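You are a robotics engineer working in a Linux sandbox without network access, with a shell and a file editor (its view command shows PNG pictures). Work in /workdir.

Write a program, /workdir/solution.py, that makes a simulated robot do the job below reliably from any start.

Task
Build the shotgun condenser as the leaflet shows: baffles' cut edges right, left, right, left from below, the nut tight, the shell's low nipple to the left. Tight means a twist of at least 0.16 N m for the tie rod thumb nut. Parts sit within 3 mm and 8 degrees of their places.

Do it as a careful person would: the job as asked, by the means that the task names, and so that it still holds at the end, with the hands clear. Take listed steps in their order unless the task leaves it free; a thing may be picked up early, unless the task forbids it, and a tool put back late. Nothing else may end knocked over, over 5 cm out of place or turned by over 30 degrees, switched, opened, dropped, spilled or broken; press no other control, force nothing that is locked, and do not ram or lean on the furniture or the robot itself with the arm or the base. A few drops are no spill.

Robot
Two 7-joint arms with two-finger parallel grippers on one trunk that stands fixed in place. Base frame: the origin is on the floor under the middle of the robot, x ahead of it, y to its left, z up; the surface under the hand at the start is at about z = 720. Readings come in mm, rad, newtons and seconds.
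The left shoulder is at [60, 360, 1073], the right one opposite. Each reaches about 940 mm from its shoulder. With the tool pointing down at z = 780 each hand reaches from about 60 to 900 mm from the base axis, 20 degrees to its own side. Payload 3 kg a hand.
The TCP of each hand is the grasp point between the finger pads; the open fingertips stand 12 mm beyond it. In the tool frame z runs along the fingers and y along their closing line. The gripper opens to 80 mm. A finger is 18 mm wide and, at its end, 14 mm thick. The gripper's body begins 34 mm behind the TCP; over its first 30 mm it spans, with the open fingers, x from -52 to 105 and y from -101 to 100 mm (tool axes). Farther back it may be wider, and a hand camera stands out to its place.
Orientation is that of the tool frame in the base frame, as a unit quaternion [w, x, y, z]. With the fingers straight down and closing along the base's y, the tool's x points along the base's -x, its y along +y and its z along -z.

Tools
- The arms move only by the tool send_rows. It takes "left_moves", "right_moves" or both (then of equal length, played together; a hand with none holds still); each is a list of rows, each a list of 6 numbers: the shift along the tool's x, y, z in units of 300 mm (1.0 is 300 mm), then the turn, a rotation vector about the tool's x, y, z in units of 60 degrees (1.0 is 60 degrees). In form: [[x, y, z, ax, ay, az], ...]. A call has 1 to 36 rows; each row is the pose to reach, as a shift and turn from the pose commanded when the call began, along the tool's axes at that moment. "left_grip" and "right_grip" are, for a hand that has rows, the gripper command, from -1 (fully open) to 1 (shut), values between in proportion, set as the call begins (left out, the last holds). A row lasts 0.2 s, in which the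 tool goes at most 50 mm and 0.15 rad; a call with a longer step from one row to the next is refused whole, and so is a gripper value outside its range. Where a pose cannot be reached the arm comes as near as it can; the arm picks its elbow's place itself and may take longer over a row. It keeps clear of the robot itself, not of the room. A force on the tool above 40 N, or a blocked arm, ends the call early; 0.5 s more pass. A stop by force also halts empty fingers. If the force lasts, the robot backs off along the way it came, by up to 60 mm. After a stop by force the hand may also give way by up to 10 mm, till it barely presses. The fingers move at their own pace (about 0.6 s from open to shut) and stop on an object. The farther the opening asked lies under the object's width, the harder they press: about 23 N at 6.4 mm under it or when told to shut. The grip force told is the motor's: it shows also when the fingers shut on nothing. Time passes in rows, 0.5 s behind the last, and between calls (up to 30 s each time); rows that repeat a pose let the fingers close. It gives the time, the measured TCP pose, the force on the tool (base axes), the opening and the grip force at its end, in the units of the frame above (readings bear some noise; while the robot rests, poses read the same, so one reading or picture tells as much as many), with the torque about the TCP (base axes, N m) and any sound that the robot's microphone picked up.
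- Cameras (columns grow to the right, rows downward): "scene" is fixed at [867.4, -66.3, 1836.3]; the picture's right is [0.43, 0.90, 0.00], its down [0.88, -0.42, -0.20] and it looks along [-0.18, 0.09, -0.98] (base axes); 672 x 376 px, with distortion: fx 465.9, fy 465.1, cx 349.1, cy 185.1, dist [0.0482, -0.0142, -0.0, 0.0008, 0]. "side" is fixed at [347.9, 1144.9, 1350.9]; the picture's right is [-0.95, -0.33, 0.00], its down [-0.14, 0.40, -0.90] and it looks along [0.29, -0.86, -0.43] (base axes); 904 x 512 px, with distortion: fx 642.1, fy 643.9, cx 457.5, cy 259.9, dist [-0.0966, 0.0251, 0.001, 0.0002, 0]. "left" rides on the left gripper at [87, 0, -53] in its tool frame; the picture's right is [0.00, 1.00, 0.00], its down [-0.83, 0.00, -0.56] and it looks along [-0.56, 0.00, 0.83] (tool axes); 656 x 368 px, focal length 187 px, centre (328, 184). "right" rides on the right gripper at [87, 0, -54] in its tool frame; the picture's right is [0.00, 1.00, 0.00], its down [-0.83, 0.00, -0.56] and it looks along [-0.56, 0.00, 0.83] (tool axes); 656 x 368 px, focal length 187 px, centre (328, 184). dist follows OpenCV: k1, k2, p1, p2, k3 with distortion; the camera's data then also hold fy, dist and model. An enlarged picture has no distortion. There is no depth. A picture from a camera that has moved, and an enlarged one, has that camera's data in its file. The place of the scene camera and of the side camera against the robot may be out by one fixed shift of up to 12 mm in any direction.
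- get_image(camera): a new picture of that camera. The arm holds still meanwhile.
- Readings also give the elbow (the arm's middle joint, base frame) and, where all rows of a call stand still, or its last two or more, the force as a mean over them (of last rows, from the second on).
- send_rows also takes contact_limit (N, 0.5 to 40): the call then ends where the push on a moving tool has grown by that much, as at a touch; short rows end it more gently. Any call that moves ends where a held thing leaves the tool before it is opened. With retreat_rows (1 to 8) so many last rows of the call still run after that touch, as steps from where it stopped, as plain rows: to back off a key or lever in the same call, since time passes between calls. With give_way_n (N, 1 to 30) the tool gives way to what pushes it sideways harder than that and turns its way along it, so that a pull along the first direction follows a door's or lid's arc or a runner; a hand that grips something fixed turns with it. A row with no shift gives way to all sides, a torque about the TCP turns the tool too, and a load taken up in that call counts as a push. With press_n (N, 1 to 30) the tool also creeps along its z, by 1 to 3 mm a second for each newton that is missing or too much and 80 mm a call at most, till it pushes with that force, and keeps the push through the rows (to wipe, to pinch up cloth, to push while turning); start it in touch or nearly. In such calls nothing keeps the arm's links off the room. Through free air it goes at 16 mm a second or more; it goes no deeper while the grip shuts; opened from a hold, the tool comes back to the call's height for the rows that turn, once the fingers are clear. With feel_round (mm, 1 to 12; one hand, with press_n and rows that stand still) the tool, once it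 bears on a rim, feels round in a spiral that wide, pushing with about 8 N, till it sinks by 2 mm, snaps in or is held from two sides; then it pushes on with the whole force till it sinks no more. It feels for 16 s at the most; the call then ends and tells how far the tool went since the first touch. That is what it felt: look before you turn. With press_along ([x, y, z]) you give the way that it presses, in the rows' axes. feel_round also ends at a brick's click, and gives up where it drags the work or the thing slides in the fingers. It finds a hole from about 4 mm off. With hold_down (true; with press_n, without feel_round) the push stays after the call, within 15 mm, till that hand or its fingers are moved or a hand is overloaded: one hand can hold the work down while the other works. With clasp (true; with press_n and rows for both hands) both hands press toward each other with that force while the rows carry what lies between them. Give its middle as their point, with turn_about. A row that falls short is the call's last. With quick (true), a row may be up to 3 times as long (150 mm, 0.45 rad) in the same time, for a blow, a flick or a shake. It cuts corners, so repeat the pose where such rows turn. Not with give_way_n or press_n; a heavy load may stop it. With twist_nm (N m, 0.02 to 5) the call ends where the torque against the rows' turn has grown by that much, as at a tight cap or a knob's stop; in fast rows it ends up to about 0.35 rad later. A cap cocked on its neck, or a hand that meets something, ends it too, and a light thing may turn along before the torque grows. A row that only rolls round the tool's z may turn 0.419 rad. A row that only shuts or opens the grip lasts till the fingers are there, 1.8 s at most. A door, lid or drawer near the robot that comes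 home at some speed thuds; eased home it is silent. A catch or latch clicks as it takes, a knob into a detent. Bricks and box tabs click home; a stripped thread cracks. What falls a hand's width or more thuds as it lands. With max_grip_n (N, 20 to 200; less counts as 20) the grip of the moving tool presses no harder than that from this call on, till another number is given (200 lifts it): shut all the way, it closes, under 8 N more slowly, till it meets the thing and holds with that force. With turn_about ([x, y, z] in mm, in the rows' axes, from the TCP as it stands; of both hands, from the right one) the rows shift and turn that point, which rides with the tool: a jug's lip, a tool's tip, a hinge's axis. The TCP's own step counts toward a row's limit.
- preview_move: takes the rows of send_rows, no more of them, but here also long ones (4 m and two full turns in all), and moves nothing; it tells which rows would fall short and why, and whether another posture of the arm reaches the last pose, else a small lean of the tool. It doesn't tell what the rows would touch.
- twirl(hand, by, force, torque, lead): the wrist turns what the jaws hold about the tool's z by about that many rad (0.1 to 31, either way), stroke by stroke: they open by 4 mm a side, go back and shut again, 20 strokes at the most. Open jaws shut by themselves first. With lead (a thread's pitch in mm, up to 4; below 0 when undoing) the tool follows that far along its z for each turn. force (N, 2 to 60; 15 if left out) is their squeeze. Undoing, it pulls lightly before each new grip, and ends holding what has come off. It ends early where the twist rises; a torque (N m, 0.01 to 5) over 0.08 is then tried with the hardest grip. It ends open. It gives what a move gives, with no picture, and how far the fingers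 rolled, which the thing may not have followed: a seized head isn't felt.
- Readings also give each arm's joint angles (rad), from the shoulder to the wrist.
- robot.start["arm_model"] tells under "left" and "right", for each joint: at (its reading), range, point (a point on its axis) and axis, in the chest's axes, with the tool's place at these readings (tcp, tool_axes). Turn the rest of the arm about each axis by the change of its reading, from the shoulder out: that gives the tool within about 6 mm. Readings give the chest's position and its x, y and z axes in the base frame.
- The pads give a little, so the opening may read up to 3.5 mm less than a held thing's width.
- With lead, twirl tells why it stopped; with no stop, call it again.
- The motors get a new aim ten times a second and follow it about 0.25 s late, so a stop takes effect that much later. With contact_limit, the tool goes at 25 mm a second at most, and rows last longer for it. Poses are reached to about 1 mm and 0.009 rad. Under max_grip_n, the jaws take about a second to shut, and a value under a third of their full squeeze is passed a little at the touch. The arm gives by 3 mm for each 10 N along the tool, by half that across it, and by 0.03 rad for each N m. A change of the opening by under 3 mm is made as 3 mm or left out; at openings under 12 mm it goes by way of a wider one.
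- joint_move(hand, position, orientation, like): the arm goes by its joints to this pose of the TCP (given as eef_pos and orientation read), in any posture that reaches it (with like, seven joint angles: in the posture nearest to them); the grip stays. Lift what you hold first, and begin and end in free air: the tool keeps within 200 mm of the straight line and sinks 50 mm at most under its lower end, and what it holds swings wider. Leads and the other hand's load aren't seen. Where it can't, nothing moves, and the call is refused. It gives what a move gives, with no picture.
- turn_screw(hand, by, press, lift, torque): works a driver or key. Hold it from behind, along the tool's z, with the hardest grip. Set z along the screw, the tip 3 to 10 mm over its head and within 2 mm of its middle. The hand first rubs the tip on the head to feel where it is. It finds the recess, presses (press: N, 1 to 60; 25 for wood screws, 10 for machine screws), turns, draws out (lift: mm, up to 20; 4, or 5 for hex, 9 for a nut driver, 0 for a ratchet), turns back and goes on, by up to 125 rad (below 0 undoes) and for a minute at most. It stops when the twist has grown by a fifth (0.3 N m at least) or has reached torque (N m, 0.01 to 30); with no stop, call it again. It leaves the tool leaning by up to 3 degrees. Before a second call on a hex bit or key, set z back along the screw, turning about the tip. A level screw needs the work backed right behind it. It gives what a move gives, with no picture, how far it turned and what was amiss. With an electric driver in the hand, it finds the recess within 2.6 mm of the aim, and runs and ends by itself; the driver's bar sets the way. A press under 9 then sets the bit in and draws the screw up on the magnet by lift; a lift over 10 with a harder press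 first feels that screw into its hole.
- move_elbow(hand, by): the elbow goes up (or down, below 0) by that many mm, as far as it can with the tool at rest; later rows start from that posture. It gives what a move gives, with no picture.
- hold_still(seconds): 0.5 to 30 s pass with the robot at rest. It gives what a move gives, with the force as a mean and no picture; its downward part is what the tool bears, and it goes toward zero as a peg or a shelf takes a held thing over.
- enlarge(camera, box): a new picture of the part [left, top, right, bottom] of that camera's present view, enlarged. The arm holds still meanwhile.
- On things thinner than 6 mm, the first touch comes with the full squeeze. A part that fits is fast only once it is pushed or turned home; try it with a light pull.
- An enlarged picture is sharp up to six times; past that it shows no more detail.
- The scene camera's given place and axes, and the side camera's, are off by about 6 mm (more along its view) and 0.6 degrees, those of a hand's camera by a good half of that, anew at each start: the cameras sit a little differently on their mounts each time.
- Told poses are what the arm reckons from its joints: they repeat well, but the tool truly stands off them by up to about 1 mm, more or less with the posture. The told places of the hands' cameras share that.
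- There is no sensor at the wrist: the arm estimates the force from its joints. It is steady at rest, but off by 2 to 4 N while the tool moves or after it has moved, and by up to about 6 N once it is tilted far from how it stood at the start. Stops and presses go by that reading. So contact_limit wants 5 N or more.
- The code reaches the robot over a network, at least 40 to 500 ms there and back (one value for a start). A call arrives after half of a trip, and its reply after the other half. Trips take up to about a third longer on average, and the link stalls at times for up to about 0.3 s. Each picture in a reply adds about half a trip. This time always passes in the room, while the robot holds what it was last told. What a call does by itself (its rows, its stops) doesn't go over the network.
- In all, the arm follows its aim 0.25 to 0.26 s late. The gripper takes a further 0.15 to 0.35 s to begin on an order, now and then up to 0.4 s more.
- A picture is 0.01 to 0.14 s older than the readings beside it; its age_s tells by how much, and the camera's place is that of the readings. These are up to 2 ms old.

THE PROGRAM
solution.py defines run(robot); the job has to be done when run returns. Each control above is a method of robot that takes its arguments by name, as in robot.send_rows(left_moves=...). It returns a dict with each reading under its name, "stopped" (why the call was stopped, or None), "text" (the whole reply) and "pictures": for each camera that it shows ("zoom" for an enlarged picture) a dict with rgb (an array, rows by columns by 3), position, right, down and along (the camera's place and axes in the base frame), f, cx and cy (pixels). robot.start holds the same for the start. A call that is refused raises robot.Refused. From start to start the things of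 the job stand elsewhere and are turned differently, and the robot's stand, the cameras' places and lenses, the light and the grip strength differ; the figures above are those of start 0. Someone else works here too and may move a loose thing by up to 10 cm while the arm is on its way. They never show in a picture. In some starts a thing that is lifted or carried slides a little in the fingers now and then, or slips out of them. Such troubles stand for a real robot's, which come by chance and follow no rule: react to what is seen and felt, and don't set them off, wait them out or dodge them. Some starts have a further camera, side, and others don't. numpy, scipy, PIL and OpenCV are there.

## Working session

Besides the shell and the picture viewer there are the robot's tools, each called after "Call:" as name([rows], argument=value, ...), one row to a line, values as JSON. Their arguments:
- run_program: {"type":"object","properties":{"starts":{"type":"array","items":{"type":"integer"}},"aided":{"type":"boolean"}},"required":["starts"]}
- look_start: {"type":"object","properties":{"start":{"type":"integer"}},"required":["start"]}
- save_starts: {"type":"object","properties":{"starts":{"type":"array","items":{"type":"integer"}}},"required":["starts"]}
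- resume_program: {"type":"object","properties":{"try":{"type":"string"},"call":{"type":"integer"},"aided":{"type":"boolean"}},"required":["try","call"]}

Start 0 reads:
clock: 0.0
left_eef_pos: [599.2, 349.5, 983.5]
left_orientation: [0.001, -0.001, 1.0, 0.0]
left_force: [0.0, 0.0, 0.0]
left_moment: [0.0, 0.0, 0.0]
left_finger_gap: 80.1
left_finger_force: 0.1
left_joint angles: [0.016, 0.08, 0.003, 2.21, 0.0, 0.85, 0.021]
left_elbow: [167.9, 358.1, 1380.9]
right_eef_pos: [584.1, -212.9, 1030.2]
right_orientation: [0.0, 0.0, 1.0, 0.0]
right_force: [0.0, 0.0, 0.0]
right_moment: [0.0, 0.0, 0.0]
right_finger_gap: 80.1
right_finger_force: 0.0
right_joint angles: [0.192, 0.033, 0.082, 2.138, -0.003, 0.97, 0.276]
right_elbow: [149.8, -335.9, 1386.1]
chest position: [0.1, -0.1, 1073.0]
chest axes: [[1.0, 0.0004, 0.0], [-0.0004, 1.0, 0.0], [0.0, 0.0, 1.0]]
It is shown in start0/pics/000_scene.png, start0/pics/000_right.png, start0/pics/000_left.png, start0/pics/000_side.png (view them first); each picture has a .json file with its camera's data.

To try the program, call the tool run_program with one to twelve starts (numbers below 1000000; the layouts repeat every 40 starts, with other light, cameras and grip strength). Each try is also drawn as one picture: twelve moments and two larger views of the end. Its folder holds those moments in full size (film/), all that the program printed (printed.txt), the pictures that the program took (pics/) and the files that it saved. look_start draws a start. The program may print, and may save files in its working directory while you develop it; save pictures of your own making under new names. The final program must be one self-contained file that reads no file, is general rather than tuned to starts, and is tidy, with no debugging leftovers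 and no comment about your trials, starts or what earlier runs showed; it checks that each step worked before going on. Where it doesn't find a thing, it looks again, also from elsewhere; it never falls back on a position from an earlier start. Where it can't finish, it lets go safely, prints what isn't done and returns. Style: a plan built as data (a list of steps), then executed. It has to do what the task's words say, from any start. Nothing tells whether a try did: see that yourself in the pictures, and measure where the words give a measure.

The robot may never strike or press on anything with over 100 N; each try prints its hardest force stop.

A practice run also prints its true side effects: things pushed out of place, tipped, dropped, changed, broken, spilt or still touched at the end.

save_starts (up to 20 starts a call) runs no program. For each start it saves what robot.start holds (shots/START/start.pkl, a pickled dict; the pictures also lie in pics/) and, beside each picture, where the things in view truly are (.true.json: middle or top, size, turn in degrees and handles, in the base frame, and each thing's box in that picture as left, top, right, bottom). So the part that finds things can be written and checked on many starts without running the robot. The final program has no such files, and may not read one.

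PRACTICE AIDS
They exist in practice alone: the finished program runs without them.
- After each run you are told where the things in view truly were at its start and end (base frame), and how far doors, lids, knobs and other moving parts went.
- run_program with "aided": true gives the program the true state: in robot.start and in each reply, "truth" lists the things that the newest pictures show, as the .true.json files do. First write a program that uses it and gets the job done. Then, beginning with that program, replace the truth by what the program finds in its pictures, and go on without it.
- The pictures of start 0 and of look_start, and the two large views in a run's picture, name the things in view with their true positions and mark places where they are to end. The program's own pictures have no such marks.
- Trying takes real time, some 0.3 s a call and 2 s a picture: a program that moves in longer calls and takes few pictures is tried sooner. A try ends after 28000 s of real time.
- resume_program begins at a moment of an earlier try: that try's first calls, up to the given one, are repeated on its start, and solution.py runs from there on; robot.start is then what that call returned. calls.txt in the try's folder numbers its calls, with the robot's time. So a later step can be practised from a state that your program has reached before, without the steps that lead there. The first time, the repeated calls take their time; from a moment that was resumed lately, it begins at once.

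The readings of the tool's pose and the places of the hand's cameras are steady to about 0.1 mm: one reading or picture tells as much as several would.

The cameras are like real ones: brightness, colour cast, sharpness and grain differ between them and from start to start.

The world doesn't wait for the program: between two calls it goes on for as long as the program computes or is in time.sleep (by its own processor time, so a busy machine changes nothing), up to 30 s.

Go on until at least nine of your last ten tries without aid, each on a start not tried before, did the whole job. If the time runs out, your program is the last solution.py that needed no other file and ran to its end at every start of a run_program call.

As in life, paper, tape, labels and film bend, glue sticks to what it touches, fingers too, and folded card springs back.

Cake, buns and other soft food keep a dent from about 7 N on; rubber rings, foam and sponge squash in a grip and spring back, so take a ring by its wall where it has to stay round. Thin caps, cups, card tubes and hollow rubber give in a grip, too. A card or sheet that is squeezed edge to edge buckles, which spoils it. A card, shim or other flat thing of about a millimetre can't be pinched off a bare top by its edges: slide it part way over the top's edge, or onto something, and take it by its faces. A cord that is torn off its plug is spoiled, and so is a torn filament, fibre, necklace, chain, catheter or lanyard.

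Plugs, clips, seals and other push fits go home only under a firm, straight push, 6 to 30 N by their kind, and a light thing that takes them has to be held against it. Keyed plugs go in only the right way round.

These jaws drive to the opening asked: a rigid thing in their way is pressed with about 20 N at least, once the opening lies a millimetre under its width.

```bash
cd /workdir; ls -laR . | head -60; for f in start0/pics/*.json; do echo $f; cat $f; echo; done; nproc; free -g; python3 -V
```

```text
.:
total 16
drwxr-xr-x  4 agent agent 4096 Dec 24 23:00 .
drwxr-xr-x 22 root  root  4096 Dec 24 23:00 ..
drwxr-xr-x  2 agent agent 4096 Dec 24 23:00 pics
drwxr-xr-x  3 agent agent 4096 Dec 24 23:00 start0

./pics:
total 8
drwxr-xr-x 2 agent agent 4096 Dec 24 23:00 .
drwxr-xr-x 4 agent agent 4096 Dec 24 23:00 ..

./start0:
total 12
drwxr-xr-x 3 agent agent 4096 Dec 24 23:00 .
drwxr-xr-x 4 agent agent 4096 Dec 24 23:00 ..
drwxr-xr-x 2 agent agent 4096 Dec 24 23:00 pics

./start0/pics:
total 1612
drwxr-xr-x 2 agent agent   4096 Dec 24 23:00 .
drwxr-xr-x 3 agent agent   4096 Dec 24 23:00 ..
-rw-r--r-- 1 agent agent    191 Jan  1  1970 000_left.json
-rw-r--r-- 1 agent agent 308037 Jan  1  1970 000_left.png
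-rw-r--r-- 1 agent agent    195 Jan  1  1970 000_right.json
-rw-r--r-- 1 agent agent 393718 Jan  1  1970 000_right.png
-rw-r--r-- 1 agent agent    270 Jan  1  1970 000_scene.json
-rw-r--r-- 1 agent agent 362460 Jan  1  1970 000_scene.png
-rw-r--r-- 1 agent agent    275 Jan  1  1970 000_side.json
-rw-r--r-- 1 agent agent 551564 Jan  1  1970 000_side.png
start0/pics/000_left.json
{"position": [512.4, 349.0, 1035.6], "right": [0.0004, 1.0, -0.001], "down": [0.825, 0.0002, 0.5651], "along": [0.5651, -0.0011, -0.825], "f": 186.7, "cx": 328.0, "cy": 184.0, "age_s": 0.037}
start0/pics/000_right.json
{"position": [497.2, -213.0, 1084.4], "right": [0.0025, 1.0, -0.0001], "down": [0.8268, -0.002, 0.5625], "along": [0.5625, -0.0015, -0.8268], "f": 186.7, "cx": 328.0, "cy": 184.0, "age_s": 0.024}
start0/pics/000_scene.json
{"position": [867.4, -66.3, 1836.3], "right": [0.4328, 0.9015, 0.0], "down": [0.8834, -0.4241, -0.1995], "along": [-0.1798, 0.0863, -0.9799], "f": 465.9, "cx": 349.1, "cy": 185.1, "fy": 465.1, "dist": [0.0482, -0.0142, -0.0, 0.0008, 0], "model": "radial", "age_s": 0.06}
start0/pics/000_side.json
{"position": [347.9, 1144.9, 1350.9], "right": [-0.9455, -0.3256, 0.0], "down": [-0.1386, 0.4024, -0.9049], "along": [0.2946, -0.8556, -0.4256], "f": 642.1, "cx": 457.5, "cy": 259.9, "fy": 643.9, "dist": [-0.0966, 0.0251, 0.001, 0.0002, 0], "model": "radial", "age_s": 0.084}
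2
               total        used        free      shared  buff/cache   available
Mem:               3           0           3           0           0           3
Swap:              0           0           0
Python 3.13.15
```

View /workdir/start0/pics/000_scene.png

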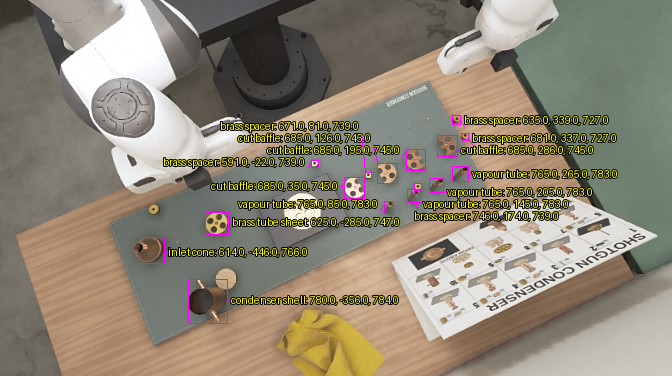

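View /workdir/start0/pics/000_right.png

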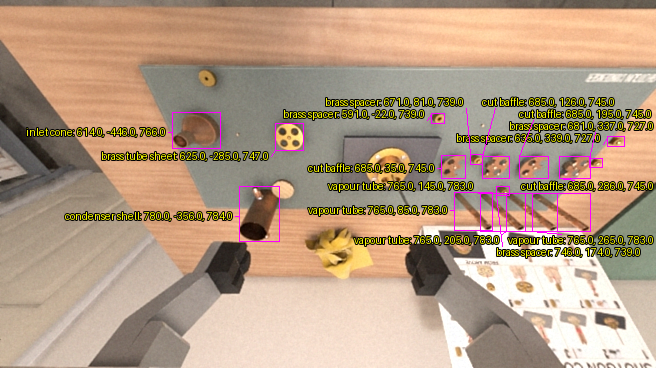

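View /workdir/start0/pics/000_left.png

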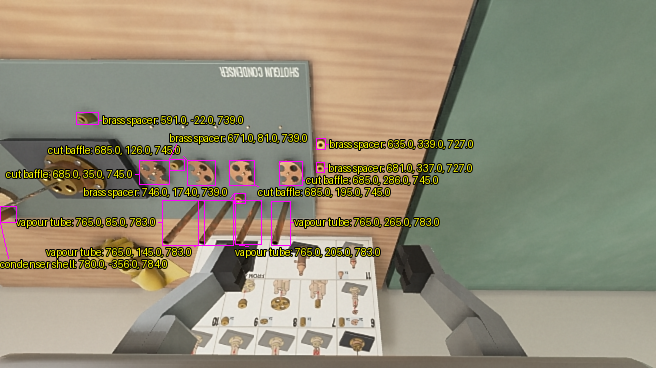

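View /workdir/start0/pics/000_side.png

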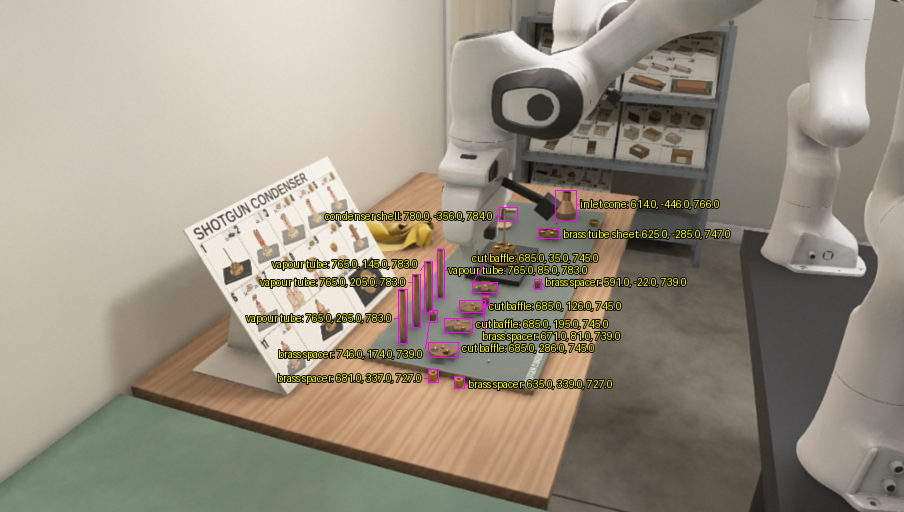

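Call:
save_starts(starts=[0,1,2,3,4,5,6,7,8,9,10,11,12,13,14,15,16,17,18,19])

```text
shots/0: start.pkl, pics/000_scene.true.json, pics/000_right.true.json, pics/000_left.true.json, pics/000_side.true.json
shots/1: start.pkl, pics/000_scene.true.json, pics/000_right.true.json, pics/000_left.true.json, pics/000_side.true.json
shots/2: start.pkl, pics/000_scene.true.json, pics/000_right.true.json, pics/000_left.true.json, pics/000_side.true.json
shots/3: start.pkl, pics/000_scene.true.json, pics/000_right.true.json, pics/000_left.true.json, pics/000_side.true.json
shots/4: start.pkl, pics/000_scene.true.json, pics/000_right.true.json, pics/000_left.true.json, pics/000_side.true.json
shots/5: start.pkl, pics/000_scene.true.json, pics/000_right.true.json, pics/000_left.true.json, pics/000_side.true.json
shots/6: start.pkl, pics/000_scene.true.json, pics/000_right.true.json, pics/000_left.true.json, pics/000_side.true.json
shots/7: start.pkl, pics/000_scene.true.json, pics/000_right.true.json, pics/000_left.true.json, pics/000_side.true.json
shots/8: start.pkl, pics/000_scene.true.json, pics/000_right.true.json, pics/000_left.true.json, pics/000_side.true.json
shots/9: start.pkl, pics/000_scene.true.json, pics/000_right.true.json, pics/000_left.true.json, pics/000_side.true.json
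shots/10: start.pkl, pics/000_scene.true.json, pics/000_right.true.json, pics/000_left.true.json, pics/000_side.true.json
shots/11: start.pkl, pics/000_scene.true.json, pics/000_right.true.json, pics/000_left.true.json, pics/000_side.true.json
shots/12: start.pkl, pics/000_scene.true.json, pics/000_right.true.json, pics/000_left.true.json, pics/000_side.true.json
shots/13: start.pkl, pics/000_scene.true.json, pics/000_right.true.json, pics/000_left.true.json, pics/000_side.true.json
shots/14: start.pkl, pics/000_scene.true.json, pics/000_right.true.json, pics/000_left.true.json, pics/000_side.true.json
shots/15: start.pkl, pics/000_scene.true.json, pics/000_right.true.json, pics/000_left.true.json, pics/000_side.true.json
shots/16: start.pkl, pics/000_scene.true.json, pics/000_right.true.json, pics/000_left.true.json, pics/000_side.true.json
shots/17: start.pkl, pics/000_scene.true.json, pics/000_right.true.json, pics/000_left.true.json, pics/000_side.true.json
shots/18: start.pkl, pics/000_scene.true.json, pics/000_right.true.json, pics/000_left.true.json, pics/000_side.true.json
shots/19: start.pkl, pics/000_scene.true.json, pics/000_right.true.json, pics/000_left.true.json, pics/000_side.true.json
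```

```bash
cd /workdir; ls -R shots/0; cat shots/0/pics/000_scene.true.json; echo; python3 -c "
import pickle
d=pickle.load(open('shots/0/start.pkl','rb'))
for k,v in d.items():
    if k=='pictures':
        for c,p in v.items(): print(c,{a:(b if a!='rgb' else b.shape) for a,b in p.items()})
    else: print(k,':',v)
"; pip list 2>/dev/null
```

```text
shots/0:
pics
start.pkl

shots/0/pics:
000_left.json
000_left.png
000_left.true.json
000_right.json
000_right.png
000_right.true.json
000_scene.json
000_scene.png
000_scene.true.json
000_side.json
000_side.png
000_side.true.json
{"time_s": 0.0, "things": [{"name": "vapour tube", "centre": [765.0, 265.0, 783.0], "size": [13.0, 13.0, 103.0], "yaw": -90.0, "tilt": 0, "foot_top_z": [732.0, 835.0], "box": [452, 166, 468, 181]}, {"name": "vapour tube", "centre": [765.0, 205.0, 783.0], "size": [13.0, 13.0, 103.0], "yaw": -90.0, "tilt": 0, "foot_top_z": [732.0, 835.0], "box": [429, 178, 443, 192]}, {"name": "vapour tube", "centre": [765.0, 145.0, 783.0], "size": [13.0, 13.0, 103.0], "yaw": -90.0, "tilt": 0, "foot_top_z": [732.0, 835.0], "box": [407, 189, 419, 202]}, {"name": "vapour tube", "centre": [765.0, 85.0, 783.0], "size": [13.0, 13.0, 103.0], "yaw": -90.0, "tilt": 0, "foot_top_z": [732.0, 835.0], "box": [384, 201, 393, 213]}, {"name": "brass spacer", "centre": [635.0, 339.0, 727.0], "size": [16.0, 16.0, 15.0], "yaw": -43.0, "tilt": 0, "foot_top_z": [720.0, 735.0], "box": [452, 115, 460, 124]}, {"name": "cut baffle", "centre": [685.0, 286.0, 745.0], "size": [38.0, 50.0, 2.0], "yaw": -90.0, "tilt": 0, "foot_top_z": [744.0, 746.0], "box": [437, 135, 457, 156]}, {"name": "brass spacer", "centre": [681.0, 337.0, 727.0], "size": [16.0, 16.0, 15.0], "yaw": -14.0, "tilt": 0, "foot_top_z": [720.0, 735.0], "box": [461, 133, 468, 140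]}, {"name": "cut baffle", "centre": [685.0, 195.0, 745.0], "size": [38.0, 50.0, 2.0], "yaw": 90.0, "tilt": 0, "foot_top_z": [744.0, 746.0], "box": [406, 149, 425, 170]}, {"name": "brass spacer", "centre": [746.0, 174.0, 739.0], "size": [16.0, 16.0, 15.0], "yaw": -45.0, "tilt": 0, "foot_top_z": [732.0, 747.0], "box": [414, 183, 421, 190]}, {"name": "cut baffle", "centre": [685.0, 126.0, 745.0], "size": [38.0, 50.0, 2.0], "yaw": -90.0, "tilt": 0, "foot_top_z": [744.0, 746.0], "box": [377, 163, 397, 183]}, {"name": "brass spacer", "centre": [591.0, -22.0, 739.0], "size": [16.0, 16.0, 15.0], "yaw": -2.0, "tilt": 0, "foot_top_z": [732.0, 747.0], "box": [311, 160, 318, 167]}, {"name": "cut baffle", "centre": [685.0, 35.0, 745.0], "size": [38.0, 50.0, 2.0], "yaw": 90.0, "tilt": 0, "foot_top_z": [744.0, 746.0], "box": [344, 177, 364, 198]}, {"name": "brass spacer", "centre": [671.0, 81.0, 739.0], "size": [16.0, 16.0, 15.0], "yaw": -118.0, "tilt": 0, "foot_top_z": [732.0, 747.0], "box": [365, 172, 371, 179]}, {"name": "brass tube sheet", "centre": [625.0, -285.0, 747.0], "size": [50.0, 50.0, 6.0], "yaw": -90.0, "tilt": 0, "foot_top_z": [744.0, 750.0], "box": [205, 212, 228, 234]}, {"name": "condenser shell", "centre": [780.0, -356.0, 784.0], "size": [104.0, 54.0, 104.0], "yaw": 12.0, "tilt": 0, "foot_top_z": [732.0, 835.0], "box": [188, 279, 227, 323]}, {"name": "inlet cone", "centre": [614.0, -446.0, 766.0], "size": [59.0, 59.0, 68.0], "yaw": 14.0, "tilt": 0, "foot_top_z": [732.0, 800.0], "box": [133, 237, 164, 263]}]}
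stopped : None
text : clock: 0.0
left_eef_pos: [599.2, 349.5, 983.5]
left_orientation: [0.001, -0.001, 1.0, 0.0]
left_force: [0.0, 0.0, 0.0]
left_moment: [0.0, 0.0, 0.0]
left_finger_gap: 80.1
left_finger_force: 0.1
left_joint angles: [0.016, 0.08, 0.003, 2.21, 0.0, 0.85, 0.021]
left_elbow: [167.9, 358.1, 1380.9]
right_eef_pos: [584.1, -212.9, 1030.2]
right_orientation: [0.0, 0.0, 1.0, 0.0]
right_force: [0.0, 0.0, 0.0]
right_moment: [0.0, 0.0, 0.0]
right_finger_gap: 80.1
right_finger_force: 0.0
right_joint angles: [0.192, 0.033, 0.082, 2.138, -0.003, 0.97, 0.276]
right_elbow: [149.8, -335.9, 1386.1]
chest position: [0.1, -0.1, 1073.0]
chest axes: [[1.0, 0.0004, 0.0], [-0.0004, 1.0, 0.0], [0.0, 0.0, 1.0]]
clock : 0.0
left_eef_pos : [599.2, 349.5, 983.5]
left_orientation : [0.001, -0.001, 1.0, 0.0]
left_force : [0.0, 0.0, 0.0]
left_moment : [0.0, 0.0, 0.0]
left_finger_gap : 80.1
left_finger_force : 0.1
left_joint angles : [0.016, 0.08, 0.003, 2.21, 0.0, 0.85, 0.021]
left_elbow : [167.9, 358.1, 1380.9]
right_eef_pos : [584.1, -212.9, 1030.2]
right_orientation : [0.0, 0.0, 1.0, 0.0]
right_force : [0.0, 0.0, 0.0]
right_moment : [0.0, 0.0, 0.0]
right_finger_gap : 80.1
right_finger_force : 0.0
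right_joint angles : [0.192, 0.033, 0.082, 2.138, -0.003, 0.97, 0.276]
right_elbow : [149.8, -335.9, 1386.1]
chest position : [0.1, -0.1, 1073.0]
chest axes : [[1.0, 0.0004, 0.0], [-0.0004, 1.0, 0.0], [0.0, 0.0, 1.0]]
scene {'position': array([ 867.4,  -66.3, 1836.3]), 'right': array([0.4328, 0.9015, 0.    ]), 'down': array([ 0.8834, -0.4241, -0.1995]), 'along': array([-0.1798,  0.0863, -0.9799]), 'f': 465.9, 'cx': 349.1, 'cy': 185.1, 'fy': 465.1, 'dist': array([ 0.0482, -0.0142, -0.    ,  0.0008,  0.    ]), 'model': 'radial', 'age_s': 0.06, 'rgb': (376, 672, 3)}
right {'position': array([ 497.2, -213. , 1084.4]), 'right': array([ 2.5e-03,  1.0e+00, -1.0e-04]), 'down': array([ 0.8268, -0.002 ,  0.5625]), 'along': array([ 0.5625, -0.0015, -0.8268]), 'f': 186.7, 'cx': 328.0, 'cy': 184.0, 'age_s': 0.024, 'rgb': (368, 656, 3)}
left {'position': array([ 512.4,  349. , 1035.6]), 'right': array([ 4.e-04,  1.e+00, -1.e-03]), 'down': array([8.250e-01, 2.000e-04, 5.651e-01]), 'along': array([ 0.5651, -0.0011, -0.825 ]), 'f': 186.7, 'cx': 328.0, 'cy': 184.0, 'age_s': 0.037, 'rgb': (368, 656, 3)}
side {'position': array([ 347.9, 1144.9, 1350.9]), 'right': array([-0.9455, -0.3256,  0.    ]), 'down': array([-0.1386,  0.4024, -0.9049]), 'along': array([ 0.2946, -0.8556, -0.4256]), 'f': 642.1, 'cx': 457.5, 'cy': 259.9, 'fy': 643.9, 'dist': array([-0.0966,  0.0251,  0.001 ,  0.0002,  0.    ]), 'model': 'radial', 'age_s': 0.084, 'rgb': (512, 904, 3)}
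arm_model : {'left': {'at': [0.01588, 0.08081, 0.00401, 2.20924, 0.00017, 0.8491, 0.02059], 'range': [[-2.86234, 2.86234], [-1.72788, 1.72788], [-2.86234, 2.86234], [0.10472, 3.03687], [-2.86234, 2.86234], [-0.57596, 3.12414], [-3.64774, 2.07694]], 'point': [[60.0, 360.0, 0.0], [60.0, 360.0, 0.0], [85.5, 359.6, 315.0], [167.7, 358.0, 308.3], [510.9, 351.1, 117.4], [510.9, 351.1, 117.4], [599.1, 349.3, 10.6]], 'axis': [[0.0, 0.0, -1.0], [0.0159, 0.9999, 0.0], [-0.0806, 0.0013, -0.9967], [0.0198, 0.9998, -0.0003], [-0.7522, 0.0151, 0.6588], [0.0197, 0.9998, -0.0005], [-0.0024, 0.0005, 1.0]], 'slides': [False, False, False, False, False, False, False], 'tcp': [599.4, 349.3, -89.4], 'tool_axes': [[-1.0, -0.0009, -0.0024], [-0.0009, 1.0, -0.0005], [0.0024, -0.0005, -1.0]]}, 'right': {'at': [0.19181, 0.03264, 0.08168, 2.13838, -0.00297, 0.9711, 0.27611], 'range': [[-2.86234, 2.86234], [-1.72788, 1.72788], [-2.86234, 2.86234], [0.10472, 3.03687], [-2.86234, 2.86234], [-0.57596, 3.12414], [-3.64774, 2.07694]], 'point': [[60.0, -360.0, 0.0], [60.0, -360.0, 0.0], [70.1, -358.0, 315.8], [149.5, -335.8, 313.2], [499.4, -237.2, 164.4], [499.4, -237.2, 164.4], [584.0, -213.2, 57.4]], 'axis': [[0.0, 0.0, 1.0], [-0.1907, 0.9817, 0.0], [0.032, 0.0062, 0.9995], [-0.2702, 0.9628, 0.0027], [0.7942, 0.2244, -0.5646], [-0.2717, 0.9624, 0.0003], [-0.0004, 0.0002, -1.0]], 'slides': [False, False, False, False, False, False, False], 'tcp': [584.0, -213.2, -42.6], 'tool_axes': [[-1.0, 0.0009, 0.0004], [0.0009, 1.0, 0.0002], [-0.0004, 0.0002, -1.0]]}}
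```

Call:
save_starts(starts=[20,21,22,23,24,25,26,27,28,29])

```text
shots/20: start.pkl, pics/000_scene.true.json, pics/000_right.true.json, pics/000_left.true.json, pics/000_side.true.json
shots/21: start.pkl, pics/000_scene.true.json, pics/000_right.true.json, pics/000_left.true.json, pics/000_side.true.json
shots/22: start.pkl, pics/000_scene.true.json, pics/000_right.true.json, pics/000_left.true.json, pics/000_side.true.json
shots/23: start.pkl, pics/000_scene.true.json, pics/000_right.true.json, pics/000_left.true.json, pics/000_side.true.json
shots/24: start.pkl, pics/000_scene.true.json, pics/000_right.true.json, pics/000_left.true.json, pics/000_side.true.json
shots/25: start.pkl, pics/000_scene.true.json, pics/000_right.true.json, pics/000_left.true.json, pics/000_side.true.json
shots/26: start.pkl, pics/000_scene.true.json, pics/000_right.true.json, pics/000_left.true.json, pics/000_side.true.json
shots/27: start.pkl, pics/000_scene.true.json, pics/000_right.true.json, pics/000_left.true.json, pics/000_side.true.json
shots/28: start.pkl, pics/000_scene.true.json, pics/000_right.true.json, pics/000_left.true.json, pics/000_side.true.json
shots/29: start.pkl, pics/000_scene.true.json, pics/000_right.true.json, pics/000_left.true.json, pics/000_side.true.json
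```

```bash
cd /workdir; mkdir -p v; cat > montage.py <<'E'
import sys,cv2,numpy as np
def montage(files,cols,out,scale=1.0,labels=None):
    ims=[cv2.imread(f) if isinstance(f,str) else f for f in files]
    h=max(i.shape[0] for i in ims); w=max(i.shape[1] for i in ims)
    rows=(len(ims)+cols-1)//cols
    M=np.zeros((rows*h,cols*w,3),np.uint8)
    for k,i in enumerate(ims):
        r,c=divmod(k,cols); M[r*h:r*h+i.shape[0],c*w:c*w+i.shape[1]]=i
        if labels: cv2.putText(M,str(labels[k]),(c*w+4,r*h+18),0,0.6,(0,0,255),2)
    if scale!=1: M=cv2.resize(M,None,fx=scale,fy=scale,interpolation=cv2.INTER_AREA if scale<1 else cv2.INTER_CUBIC)
    cv2.imwrite(out,M)
E
python3 -c "
from montage import *
montage([f'shots/{i}/pics/000_scene.png' for i in range(9)],3,'v/a.png',labels=list(range(9)))
"
python3 - <<'E'
import json,glob,pickle
for s in range(30):
    seen={}
    for f in glob.glob(f'/workdir/shots/{s}/pics/*.true.json'):
        for t in json.load(open(f))['things']:
            seen[(t['name'],tuple(t['centre']))]=t
    d=pickle.load(open(f'/workdir/shots/{s}/start.pkl','rb'))
    print('---',s,list(d['pictures']),d['left_eef_pos'],d['right_eef_pos'],d['chest position'])
    if s<8:
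      for k in sorted(seen): t=seen[k]; print('  ',t['name'],t['centre'],t['size'],t['yaw'],t['tilt'],t['foot_top_z'],{a:b for a,b in t.items() if a not in('name','centre','size','yaw','tilt','foot_top_z','box')})
E
```

```text
--- 0 ['scene', 'right', 'left', 'side'] [599.2, 349.5, 983.5] [584.1, -212.9, 1030.2] [0.1, -0.1, 1073.0]
   brass spacer [591.0, -22.0, 739.0] [16.0, 16.0, 15.0] -2.0 0 [732.0, 747.0] {}
   brass spacer [635.0, 339.0, 727.0] [16.0, 16.0, 15.0] -43.0 0 [720.0, 735.0] {}
   brass spacer [671.0, 81.0, 739.0] [16.0, 16.0, 15.0] -118.0 0 [732.0, 747.0] {}
   brass spacer [681.0, 337.0, 727.0] [16.0, 16.0, 15.0] -14.0 0 [720.0, 735.0] {}
   brass spacer [746.0, 174.0, 739.0] [16.0, 16.0, 15.0] -45.0 0 [732.0, 747.0] {}
   brass tube sheet [625.0, -285.0, 747.0] [50.0, 50.0, 6.0] -90.0 0 [744.0, 750.0] {}
   condenser shell [780.0, -356.0, 784.0] [104.0, 54.0, 104.0] 12.0 0 [732.0, 835.0] {}
   cut baffle [685.0, 35.0, 745.0] [38.0, 50.0, 2.0] 90.0 0 [744.0, 746.0] {}
   cut baffle [685.0, 126.0, 745.0] [38.0, 50.0, 2.0] -90.0 0 [744.0, 746.0] {}
   cut baffle [685.0, 195.0, 745.0] [38.0, 50.0, 2.0] 90.0 0 [744.0, 746.0] {}
   cut baffle [685.0, 286.0, 745.0] [38.0, 50.0, 2.0] -90.0 0 [744.0, 746.0] {}
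   inlet cone [614.0, -446.0, 766.0] [59.0, 59.0, 68.0] 14.0 0 [732.0, 800.0] {}
   vapour tube [765.0, 85.0, 783.0] [13.0, 13.0, 103.0] -90.0 0 [732.0, 835.0] {}
   vapour tube [765.0, 145.0, 783.0] [13.0, 13.0, 103.0] -90.0 0 [732.0, 835.0] {}
   vapour tube [765.0, 205.0, 783.0] [13.0, 13.0, 103.0] -90.0 0 [732.0, 835.0] {}
   vapour tube [765.0, 265.0, 783.0] [13.0, 13.0, 103.0] -90.0 0 [732.0, 835.0] {}
--- 1 ['scene', 'right', 'left', 'side'] [583.3, 288.5, 994.3] [596.8, -201.6, 989.0] [0.2, -0.0, 1072.8]
   brass spacer [529.0, 305.0, 739.0] [16.0, 16.0, 15.0] 21.0 0 [732.0, 747.0] {}
   brass spacer [557.0, 147.0, 739.0] [16.0, 16.0, 15.0] 30.0 0 [732.0, 747.0] {}
   brass spacer [563.0, 69.0, 739.0] [16.0, 16.0, 15.0] -80.0 0 [732.0, 747.0] {}
   brass spacer [627.0, 287.0, 739.0] [16.0, 16.0, 15.0] 1.0 0 [732.0, 747.0] {}
   brass spacer [660.0, 391.0, 727.0] [16.0, 16.0, 15.0] 177.0 90 [717.0, 737.0] {}
   brass tube sheet [575.0, -235.0, 747.0] [50.0, 50.0, 6.0] -90.0 0 [744.0, 750.0] {}
   condenser shell [873.0, -269.0, 747.0] [104.0, 54.0, 104.0] -88.0 90 [700.0, 794.0] {}
   cut baffle [635.0, 84.0, 745.0] [38.0, 50.0, 2.0] 90.0 0 [744.0, 746.0] {}
   cut baffle [635.0, 176.0, 745.0] [38.0, 50.0, 2.0] -90.0 0 [744.0, 746.0] {}
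   cut baffle [635.0, 244.0, 745.0] [38.0, 50.0, 2.0] 90.0 0 [744.0, 746.0] {}
   cut baffle [635.0, 336.0, 745.0] [38.0, 50.0, 2.0] -90.0 0 [744.0, 746.0] {}
   inlet cone [500.0, -350.0, 766.0] [59.0, 59.0, 68.0] -142.0 0 [732.0, 800.0] {}
   vapour tube [715.0, 135.0, 783.0] [13.0, 13.0, 103.0] -90.0 0 [732.0, 835.0] {}
   vapour tube [715.0, 195.0, 783.0] [13.0, 13.0, 103.0] -90.0 0 [732.0, 835.0] {}
   vapour tube [715.0, 255.0, 783.0] [13.0, 13.0, 103.0] -90.0 0 [732.0, 835.0] {}
   vapour tube [715.0, 315.0, 783.0] [13.0, 13.0, 103.0] -90.0 0 [732.0, 835.0] {}
--- 2 ['scene', 'right', 'left', 'side'] [529.8, 397.3, 1037.1] [406.4, -57.8, 1073.9] [-0.0, -0.2, 1072.9]
   brass spacer [472.0, 414.0, 739.0] [16.0, 16.0, 15.0] -94.0 0 [732.0, 747.0] {}
   brass spacer [481.0, 256.0, 739.0] [16.0, 16.0, 15.0] 110.0 0 [732.0, 747.0] {}
   brass spacer [494.0, 202.0, 739.0] [16.0, 16.0, 15.0] 171.0 0 [732.0, 747.0] {}
   brass spacer [575.0, 182.0, 739.0] [16.0, 16.0, 15.0] -128.0 0 [732.0, 747.0] {}
   brass spacer [683.0, 416.0, 739.0] [16.0, 16.0, 15.0] -68.0 0 [732.0, 747.0] {}
   brass tube sheet [525.0, -185.0, 747.0] [50.0, 50.0, 6.0] -90.0 0 [744.0, 750.0] {}
   condenser shell [650.0, -215.0, 784.0] [104.0, 54.0, 104.0] -90.0 0 [732.0, 835.0] {}
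   cut baffle [585.0, 134.0, 745.0] [38.0, 50.0, 2.0] 90.0 0 [744.0, 746.0] {}
   cut baffle [585.0, 226.0, 745.0] [38.0, 50.0, 2.0] -90.0 0 [744.0, 746.0] {}
   cut baffle [585.0, 294.0, 745.0] [38.0, 50.0, 2.0] 90.0 0 [744.0, 746.0] {}
   cut baffle [585.0, 386.0, 745.0] [38.0, 50.0, 2.0] -90.0 0 [744.0, 746.0] {}
   inlet cone [455.0, -264.0, 766.0] [59.0, 59.0, 68.0] -40.0 0 [732.0, 800.0] {}
   vapour tube [665.0, 185.0, 783.0] [13.0, 13.0, 103.0] -90.0 0 [732.0, 835.0] {}
   vapour tube [665.0, 245.0, 783.0] [13.0, 13.0, 103.0] -90.0 0 [732.0, 835.0] {}
   vapour tube [665.0, 305.0, 783.0] [13.0, 13.0, 103.0] -90.0 0 [732.0, 835.0] {}
   vapour tube [665.0, 365.0, 783.0] [13.0, 13.0, 103.0] -90.0 0 [732.0, 835.0] {}
--- 3 ['scene', 'right', 'left', 'side'] [598.5, 303.6, 1038.6] [654.6, -174.9, 1062.9] [-0.0, -0.1, 1073.2]
   brass spacer [493.0, 120.0, 739.0] [16.0, 16.0, 15.0] 149.0 0 [732.0, 747.0] {}
   brass spacer [493.0, 304.0, 739.0] [16.0, 16.0, 15.0] 154.0 0 [732.0, 747.0] {}
   brass spacer [511.0, 160.0, 739.0] [16.0, 16.0, 15.0] 29.0 0 [732.0, 747.0] {}
   brass spacer [537.0, 13.0, 739.0] [16.0, 16.0, 15.0] 29.0 0 [732.0, 747.0] {}
   brass spacer [555.0, 67.0, 739.0] [16.0, 16.0, 15.0] -90.0 0 [732.0, 747.0] {}
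   brass tube sheet [575.0, -285.0, 747.0] [50.0, 50.0, 6.0] -90.0 0 [744.0, 750.0] {}
   condenser shell [700.0, -315.0, 784.0] [104.0, 54.0, 104.0] -90.0 0 [732.0, 835.0] {}
   cut baffle [635.0, 34.0, 745.0] [38.0, 50.0, 2.0] 90.0 0 [744.0, 746.0] {}
   cut baffle [635.0, 126.0, 745.0] [38.0, 50.0, 2.0] -90.0 0 [744.0, 746.0] {}
   cut baffle [635.0, 194.0, 745.0] [38.0, 50.0, 2.0] 90.0 0 [744.0, 746.0] {}
   cut baffle [635.0, 286.0, 745.0] [38.0, 50.0, 2.0] -90.0 0 [744.0, 746.0] {}
   inlet cone [794.0, -431.0, 754.0] [59.0, 59.0, 68.0] -171.0 0 [720.0, 788.0] {}
   vapour tube [715.0, 85.0, 783.0] [13.0, 13.0, 103.0] -90.0 0 [732.0, 835.0] {}
   vapour tube [715.0, 145.0, 783.0] [13.0, 13.0, 103.0] -90.0 0 [732.0, 835.0] {}
   vapour tube [715.0, 205.0, 783.0] [13.0, 13.0, 103.0] -90.0 0 [732.0, 835.0] {}
   vapour tube [715.0, 265.0, 783.0] [13.0, 13.0, 103.0] -90.0 0 [732.0, 835.0] {}
--- 4 ['scene', 'right', 'left', 'side'] [474.9, 221.0, 1051.1] [572.4, -219.3, 1060.8] [0.2, -0.2, 1072.9]
   brass spacer [494.0, 340.0, 739.0] [16.0, 16.0, 15.0] 47.0 0 [732.0, 747.0] {}
   brass spacer [543.0, -65.0, 739.0] [16.0, 16.0, 15.0] 150.0 0 [732.0, 747.0] {}
   brass spacer [564.0, 299.0, 739.0] [16.0, 16.0, 15.0] -84.0 0 [732.0, 747.0] {}
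   brass spacer [564.0, 384.0, 727.0] [16.0, 16.0, 15.0] 3.0 90 [717.0, 737.0] {}
   brass spacer [596.0, 132.0, 739.0] [16.0, 16.0, 15.0] 117.0 0 [732.0, 747.0] {}
   brass tube sheet [575.0, -235.0, 747.0] [50.0, 50.0, 6.0] -90.0 0 [744.0, 750.0] {}
   condenser shell [844.0, -288.0, 747.0] [104.0, 54.0, 104.0] 87.0 90 [700.0, 794.0] {}
   cut baffle [635.0, 85.0, 745.0] [38.0, 50.0, 2.0] 90.0 0 [744.0, 746.0] {}
   cut baffle [635.0, 176.0, 745.0] [38.0, 50.0, 2.0] -90.0 0 [744.0, 746.0] {}
   cut baffle [635.0, 245.0, 745.0] [38.0, 50.0, 2.0] 90.0 0 [744.0, 746.0] {}
   cut baffle [635.0, 336.0, 745.0] [38.0, 50.0, 2.0] -90.0 0 [744.0, 746.0] {}
   inlet cone [722.0, -420.0, 766.0] [59.0, 59.0, 68.0] -95.0 0 [732.0, 800.0] {}
   vapour tube [715.0, 135.0, 783.0] [13.0, 13.0, 103.0] -90.0 0 [732.0, 835.0] {}
   vapour tube [715.0, 195.0, 783.0] [13.0, 13.0, 103.0] -90.0 0 [732.0, 835.0] {}
   vapour tube [715.0, 255.0, 783.0] [13.0, 13.0, 103.0] -90.0 0 [732.0, 835.0] {}
   vapour tube [715.0, 315.0, 783.0] [13.0, 13.0, 103.0] -90.0 0 [732.0, 835.0] {}
--- 5 ['scene', 'right', 'left', 'side'] [444.8, 273.9, 992.6] [629.2, -176.0, 998.9] [-0.2, -0.2, 1072.7]
   brass spacer [554.0, 112.0, 739.0] [16.0, 16.0, 15.0] -113.0 0 [732.0, 747.0] {}
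   brass spacer [600.0, 93.0, 739.0] [16.0, 16.0, 15.0] 159.0 0 [732.0, 747.0] {}
   brass spacer [644.0, 78.0, 739.0] [16.0, 16.0, 15.0] 144.0 0 [732.0, 747.0] {}
   brass spacer [751.0, 337.0, 727.0] [16.0, 16.0, 15.0] 166.0 0 [720.0, 735.0] {}
   brass spacer [766.0, 296.0, 739.0] [16.0, 16.0, 15.0] 128.0 0 [732.0, 747.0] {}
   brass tube sheet [625.0, -285.0, 747.0] [50.0, 50.0, 6.0] -90.0 0 [744.0, 750.0] {}
   condenser shell [917.0, -320.0, 747.0] [104.0, 54.0, 104.0] -72.0 90 [700.0, 794.0] {}
   cut baffle [685.0, 35.0, 745.0] [38.0, 50.0, 2.0] 90.0 0 [744.0, 746.0] {}
   cut baffle [685.0, 126.0, 745.0] [38.0, 50.0, 2.0] -90.0 0 [744.0, 746.0] {}
   cut baffle [685.0, 195.0, 745.0] [38.0, 50.0, 2.0] 90.0 0 [744.0, 746.0] {}
   cut baffle [685.0, 286.0, 745.0] [38.0, 50.0, 2.0] -90.0 0 [744.0, 746.0] {}
   inlet cone [707.0, -495.0, 766.0] [59.0, 59.0, 68.0] 0.0 0 [732.0, 800.0] {}
   vapour tube [765.0, 85.0, 783.0] [13.0, 13.0, 103.0] -90.0 0 [732.0, 835.0] {}
   vapour tube [765.0, 145.0, 783.0] [13.0, 13.0, 103.0] -90.0 0 [732.0, 835.0] {}
   vapour tube [765.0, 205.0, 783.0] [13.0, 13.0, 103.0] -90.0 0 [732.0, 835.0] {}
   vapour tube [765.0, 265.0, 783.0] [13.0, 13.0, 103.0] -90.0 0 [732.0, 835.0] {}
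--- 6 ['scene', 'right', 'left', 'side'] [448.7, 361.2, 1008.7] [589.2, -112.1, 1040.6] [-0.1, 0.0, 1073.0]
   brass spacer [498.0, 285.0, 739.0] [16.0, 16.0, 15.0] -164.0 0 [732.0, 747.0] {}
   brass spacer [526.0, 395.0, 739.0] [16.0, 16.0, 15.0] -109.0 0 [732.0, 747.0] {}
   brass spacer [543.0, 49.0, 739.0] [16.0, 16.0, 15.0] 113.0 0 [732.0, 747.0] {}
   brass spacer [546.0, 130.0, 739.0] [16.0, 16.0, 15.0] -71.0 0 [732.0, 747.0] {}
   brass spacer [680.0, 449.0, 727.0] [16.0, 16.0, 15.0] -89.0 0 [720.0, 735.0] {}
   brass tube sheet [575.0, -185.0, 747.0] [50.0, 50.0, 6.0] -90.0 0 [744.0, 750.0] {}
   condenser shell [700.0, -215.0, 784.0] [104.0, 54.0, 104.0] -90.0 0 [732.0, 835.0] {}
   cut baffle [635.0, 135.0, 745.0] [38.0, 50.0, 2.0] 90.0 0 [744.0, 746.0] {}
   cut baffle [635.0, 226.0, 745.0] [38.0, 50.0, 2.0] -90.0 0 [744.0, 746.0] {}
   cut baffle [635.0, 295.0, 745.0] [38.0, 50.0, 2.0] 90.0 0 [744.0, 746.0] {}
   cut baffle [635.0, 386.0, 745.0] [38.0, 50.0, 2.0] -90.0 0 [744.0, 746.0] {}
   inlet cone [788.0, -223.0, 761.0] [59.0, 59.0, 68.0] -75.0 16 [718.0, 803.0] {}
   vapour tube [715.0, 185.0, 783.0] [13.0, 13.0, 103.0] -90.0 0 [732.0, 835.0] {}
   vapour tube [715.0, 245.0, 783.0] [13.0, 13.0, 103.0] -90.0 0 [732.0, 835.0] {}
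   vapour tube [715.0, 305.0, 783.0] [13.0, 13.0, 103.0] -90.0 0 [732.0, 835.0] {}
   vapour tube [715.0, 365.0, 783.0] [13.0, 13.0, 103.0] -90.0 0 [732.0, 835.0] {}
--- 7 ['scene', 'right', 'left', 'side'] [540.7, 224.0, 1006.4] [560.7, -252.9, 1020.4] [-0.1, -0.2, 1073.0]
   brass spacer [545.0, 295.0, 727.0] [16.0, 16.0, 15.0] -37.0 0 [720.0, 735.0] {}
   brass spacer [555.0, 69.0, 739.0] [16.0, 16.0, 15.0] -90.0 0 [732.0, 747.0] {}
   brass spacer [560.0, 31.0, 739.0] [16.0, 16.0, 15.0] 39.0 0 [732.0, 747.0] {}
   brass spacer [570.0, 262.0, 739.0] [16.0, 16.0, 15.0] 69.0 0 [732.0, 747.0] {}
   brass spacer [698.0, 274.0, 739.0] [16.0, 16.0, 15.0] -158.0 0 [732.0, 747.0] {}
   brass tube sheet [575.0, -335.0, 747.0] [50.0, 50.0, 6.0] -90.0 0 [744.0, 750.0] {}
   condenser shell [809.0, -454.0, 772.0] [104.0, 54.0, 104.0] -165.0 0 [720.0, 823.0] {}
   cut baffle [635.0, -15.0, 745.0] [38.0, 50.0, 2.0] 90.0 0 [744.0, 746.0] {}
   cut baffle [635.0, 76.0, 745.0] [38.0, 50.0, 2.0] -90.0 0 [744.0, 746.0] {}
   cut baffle [635.0, 145.0, 745.0] [38.0, 50.0, 2.0] 90.0 0 [744.0, 746.0] {}
   cut baffle [635.0, 236.0, 745.0] [38.0, 50.0, 2.0] -90.0 0 [744.0, 746.0] {}
   inlet cone [788.0, -546.0, 760.0] [59.0, 59.0, 68.0] -82.0 15 [718.0, 803.0] {}
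   vapour tube [715.0, 35.0, 783.0] [13.0, 13.0, 103.0] -90.0 0 [732.0, 835.0] {}
   vapour tube [715.0, 95.0, 783.0] [13.0, 13.0, 103.0] -90.0 0 [732.0, 835.0] {}
   vapour tube [715.0, 155.0, 783.0] [13.0, 13.0, 103.0] -90.0 0 [732.0, 835.0] {}
   vapour tube [715.0, 215.0, 783.0] [13.0, 13.0, 103.0] -90.0 0 [732.0, 835.0] {}
--- 8 ['scene', 'right', 'left', 'side'] [484.7, 293.5, 1066.8] [665.2, -128.4, 1061.5] [0.1, -0.1, 1073.1]
--- 9 ['scene', 'right', 'left', 'side'] [495.5, 367.7, 1079.0] [637.8, -120.3, 996.3] [0.0, -0.1, 1073.0]
--- 10 ['scene', 'right', 'left', 'side'] [564.9, 288.4, 1021.4] [547.9, -160.8, 1030.9] [-0.1, -0.2, 1073.1]
--- 11 ['scene', 'right', 'left', 'side'] [446.3, 307.2, 1046.3] [600.9, -107.4, 985.5] [0.1, -0.1, 1073.1]
--- 12 ['scene', 'right', 'left', 'side'] [528.6, 379.3, 1059.2] [598.6, -126.7, 991.3] [0.0, -0.1, 1073.0]
--- 13 ['scene', 'right', 'left', 'side'] [579.9, 325.8, 977.1] [608.8, -204.6, 1042.5] [0.0, -0.0, 1073.0]
--- 14 ['scene', 'right', 'left', 'side'] [482.9, 343.2, 1008.2] [407.8, -45.6, 1063.1] [0.4, -0.1, 1072.8]
--- 15 ['scene', 'right', 'left', 'side'] [502.1, 256.0, 1004.1] [605.6, -109.8, 1016.5] [-0.0, -0.1, 1073.1]
--- 16 ['scene', 'right', 'left', 'side'] [463.6, 274.1, 1086.1] [604.9, -202.7, 983.4] [0.2, 0.2, 1072.9]
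--- 17 ['scene', 'right', 'left', 'side'] [515.7, 465.5, 1069.0] [656.4, -44.7, 1037.9] [0.1, -0.1, 1073.0]
--- 18 ['scene', 'right', 'left', 'side'] [465.6, 215.5, 1074.4] [635.4, -261.6, 1069.1] [-0.1, -0.0, 1073.1]
--- 19 ['scene', 'right', 'left', 'side'] [474.7, 277.3, 1077.6] [550.3, -219.0, 1060.7] [-0.0, 0.1, 1072.9]
--- 20 ['scene', 'right', 'left', 'side'] [471.3, 361.0, 1054.2] [538.2, -132.9, 1062.0] [-0.1, 0.1, 1073.0]
--- 21 ['scene', 'right', 'left', 'side'] [499.5, 222.3, 1016.6] [561.4, -202.2, 1054.2] [-0.2, -0.1, 1073.1]
--- 22 ['scene', 'right', 'left', 'side'] [479.8, 352.6, 1040.9] [479.9, -72.5, 987.3] [0.1, -0.1, 1073.1]
--- 23 ['scene', 'right', 'left', 'side'] [493.8, 243.2, 1067.4] [553.2, -113.7, 1005.6] [0.0, -0.1, 1073.0]
--- 24 ['scene', 'right', 'left', 'side'] [499.4, 242.2, 1057.1] [463.1, -258.2, 989.6] [-0.1, 0.1, 1073.0]
--- 25 ['scene', 'right', 'left', 'side'] [498.8, 240.5, 1049.4] [594.7, -250.4, 1050.2] [-0.1, 0.2, 1073.0]
--- 26 ['scene', 'right', 'left', 'side'] [514.1, 350.4, 1044.0] [480.0, -70.6, 1005.5] [0.0, 0.0, 1073.0]
--- 27 ['scene', 'right', 'left', 'side'] [531.7, 180.2, 1008.2] [503.5, -163.3, 1013.3] [-0.1, 0.1, 1073.1]
--- 28 ['scene', 'right', 'left', 'side'] [470.6, 249.6, 1059.2] [638.7, -206.5, 1058.7] [0.0, 0.0, 1073.0]
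--- 29 ['scene', 'right', 'left', 'side'] [560.3, 379.2, 983.9] [585.9, -117.3, 1038.6] [0.1, -0.0, 1072.9]
```

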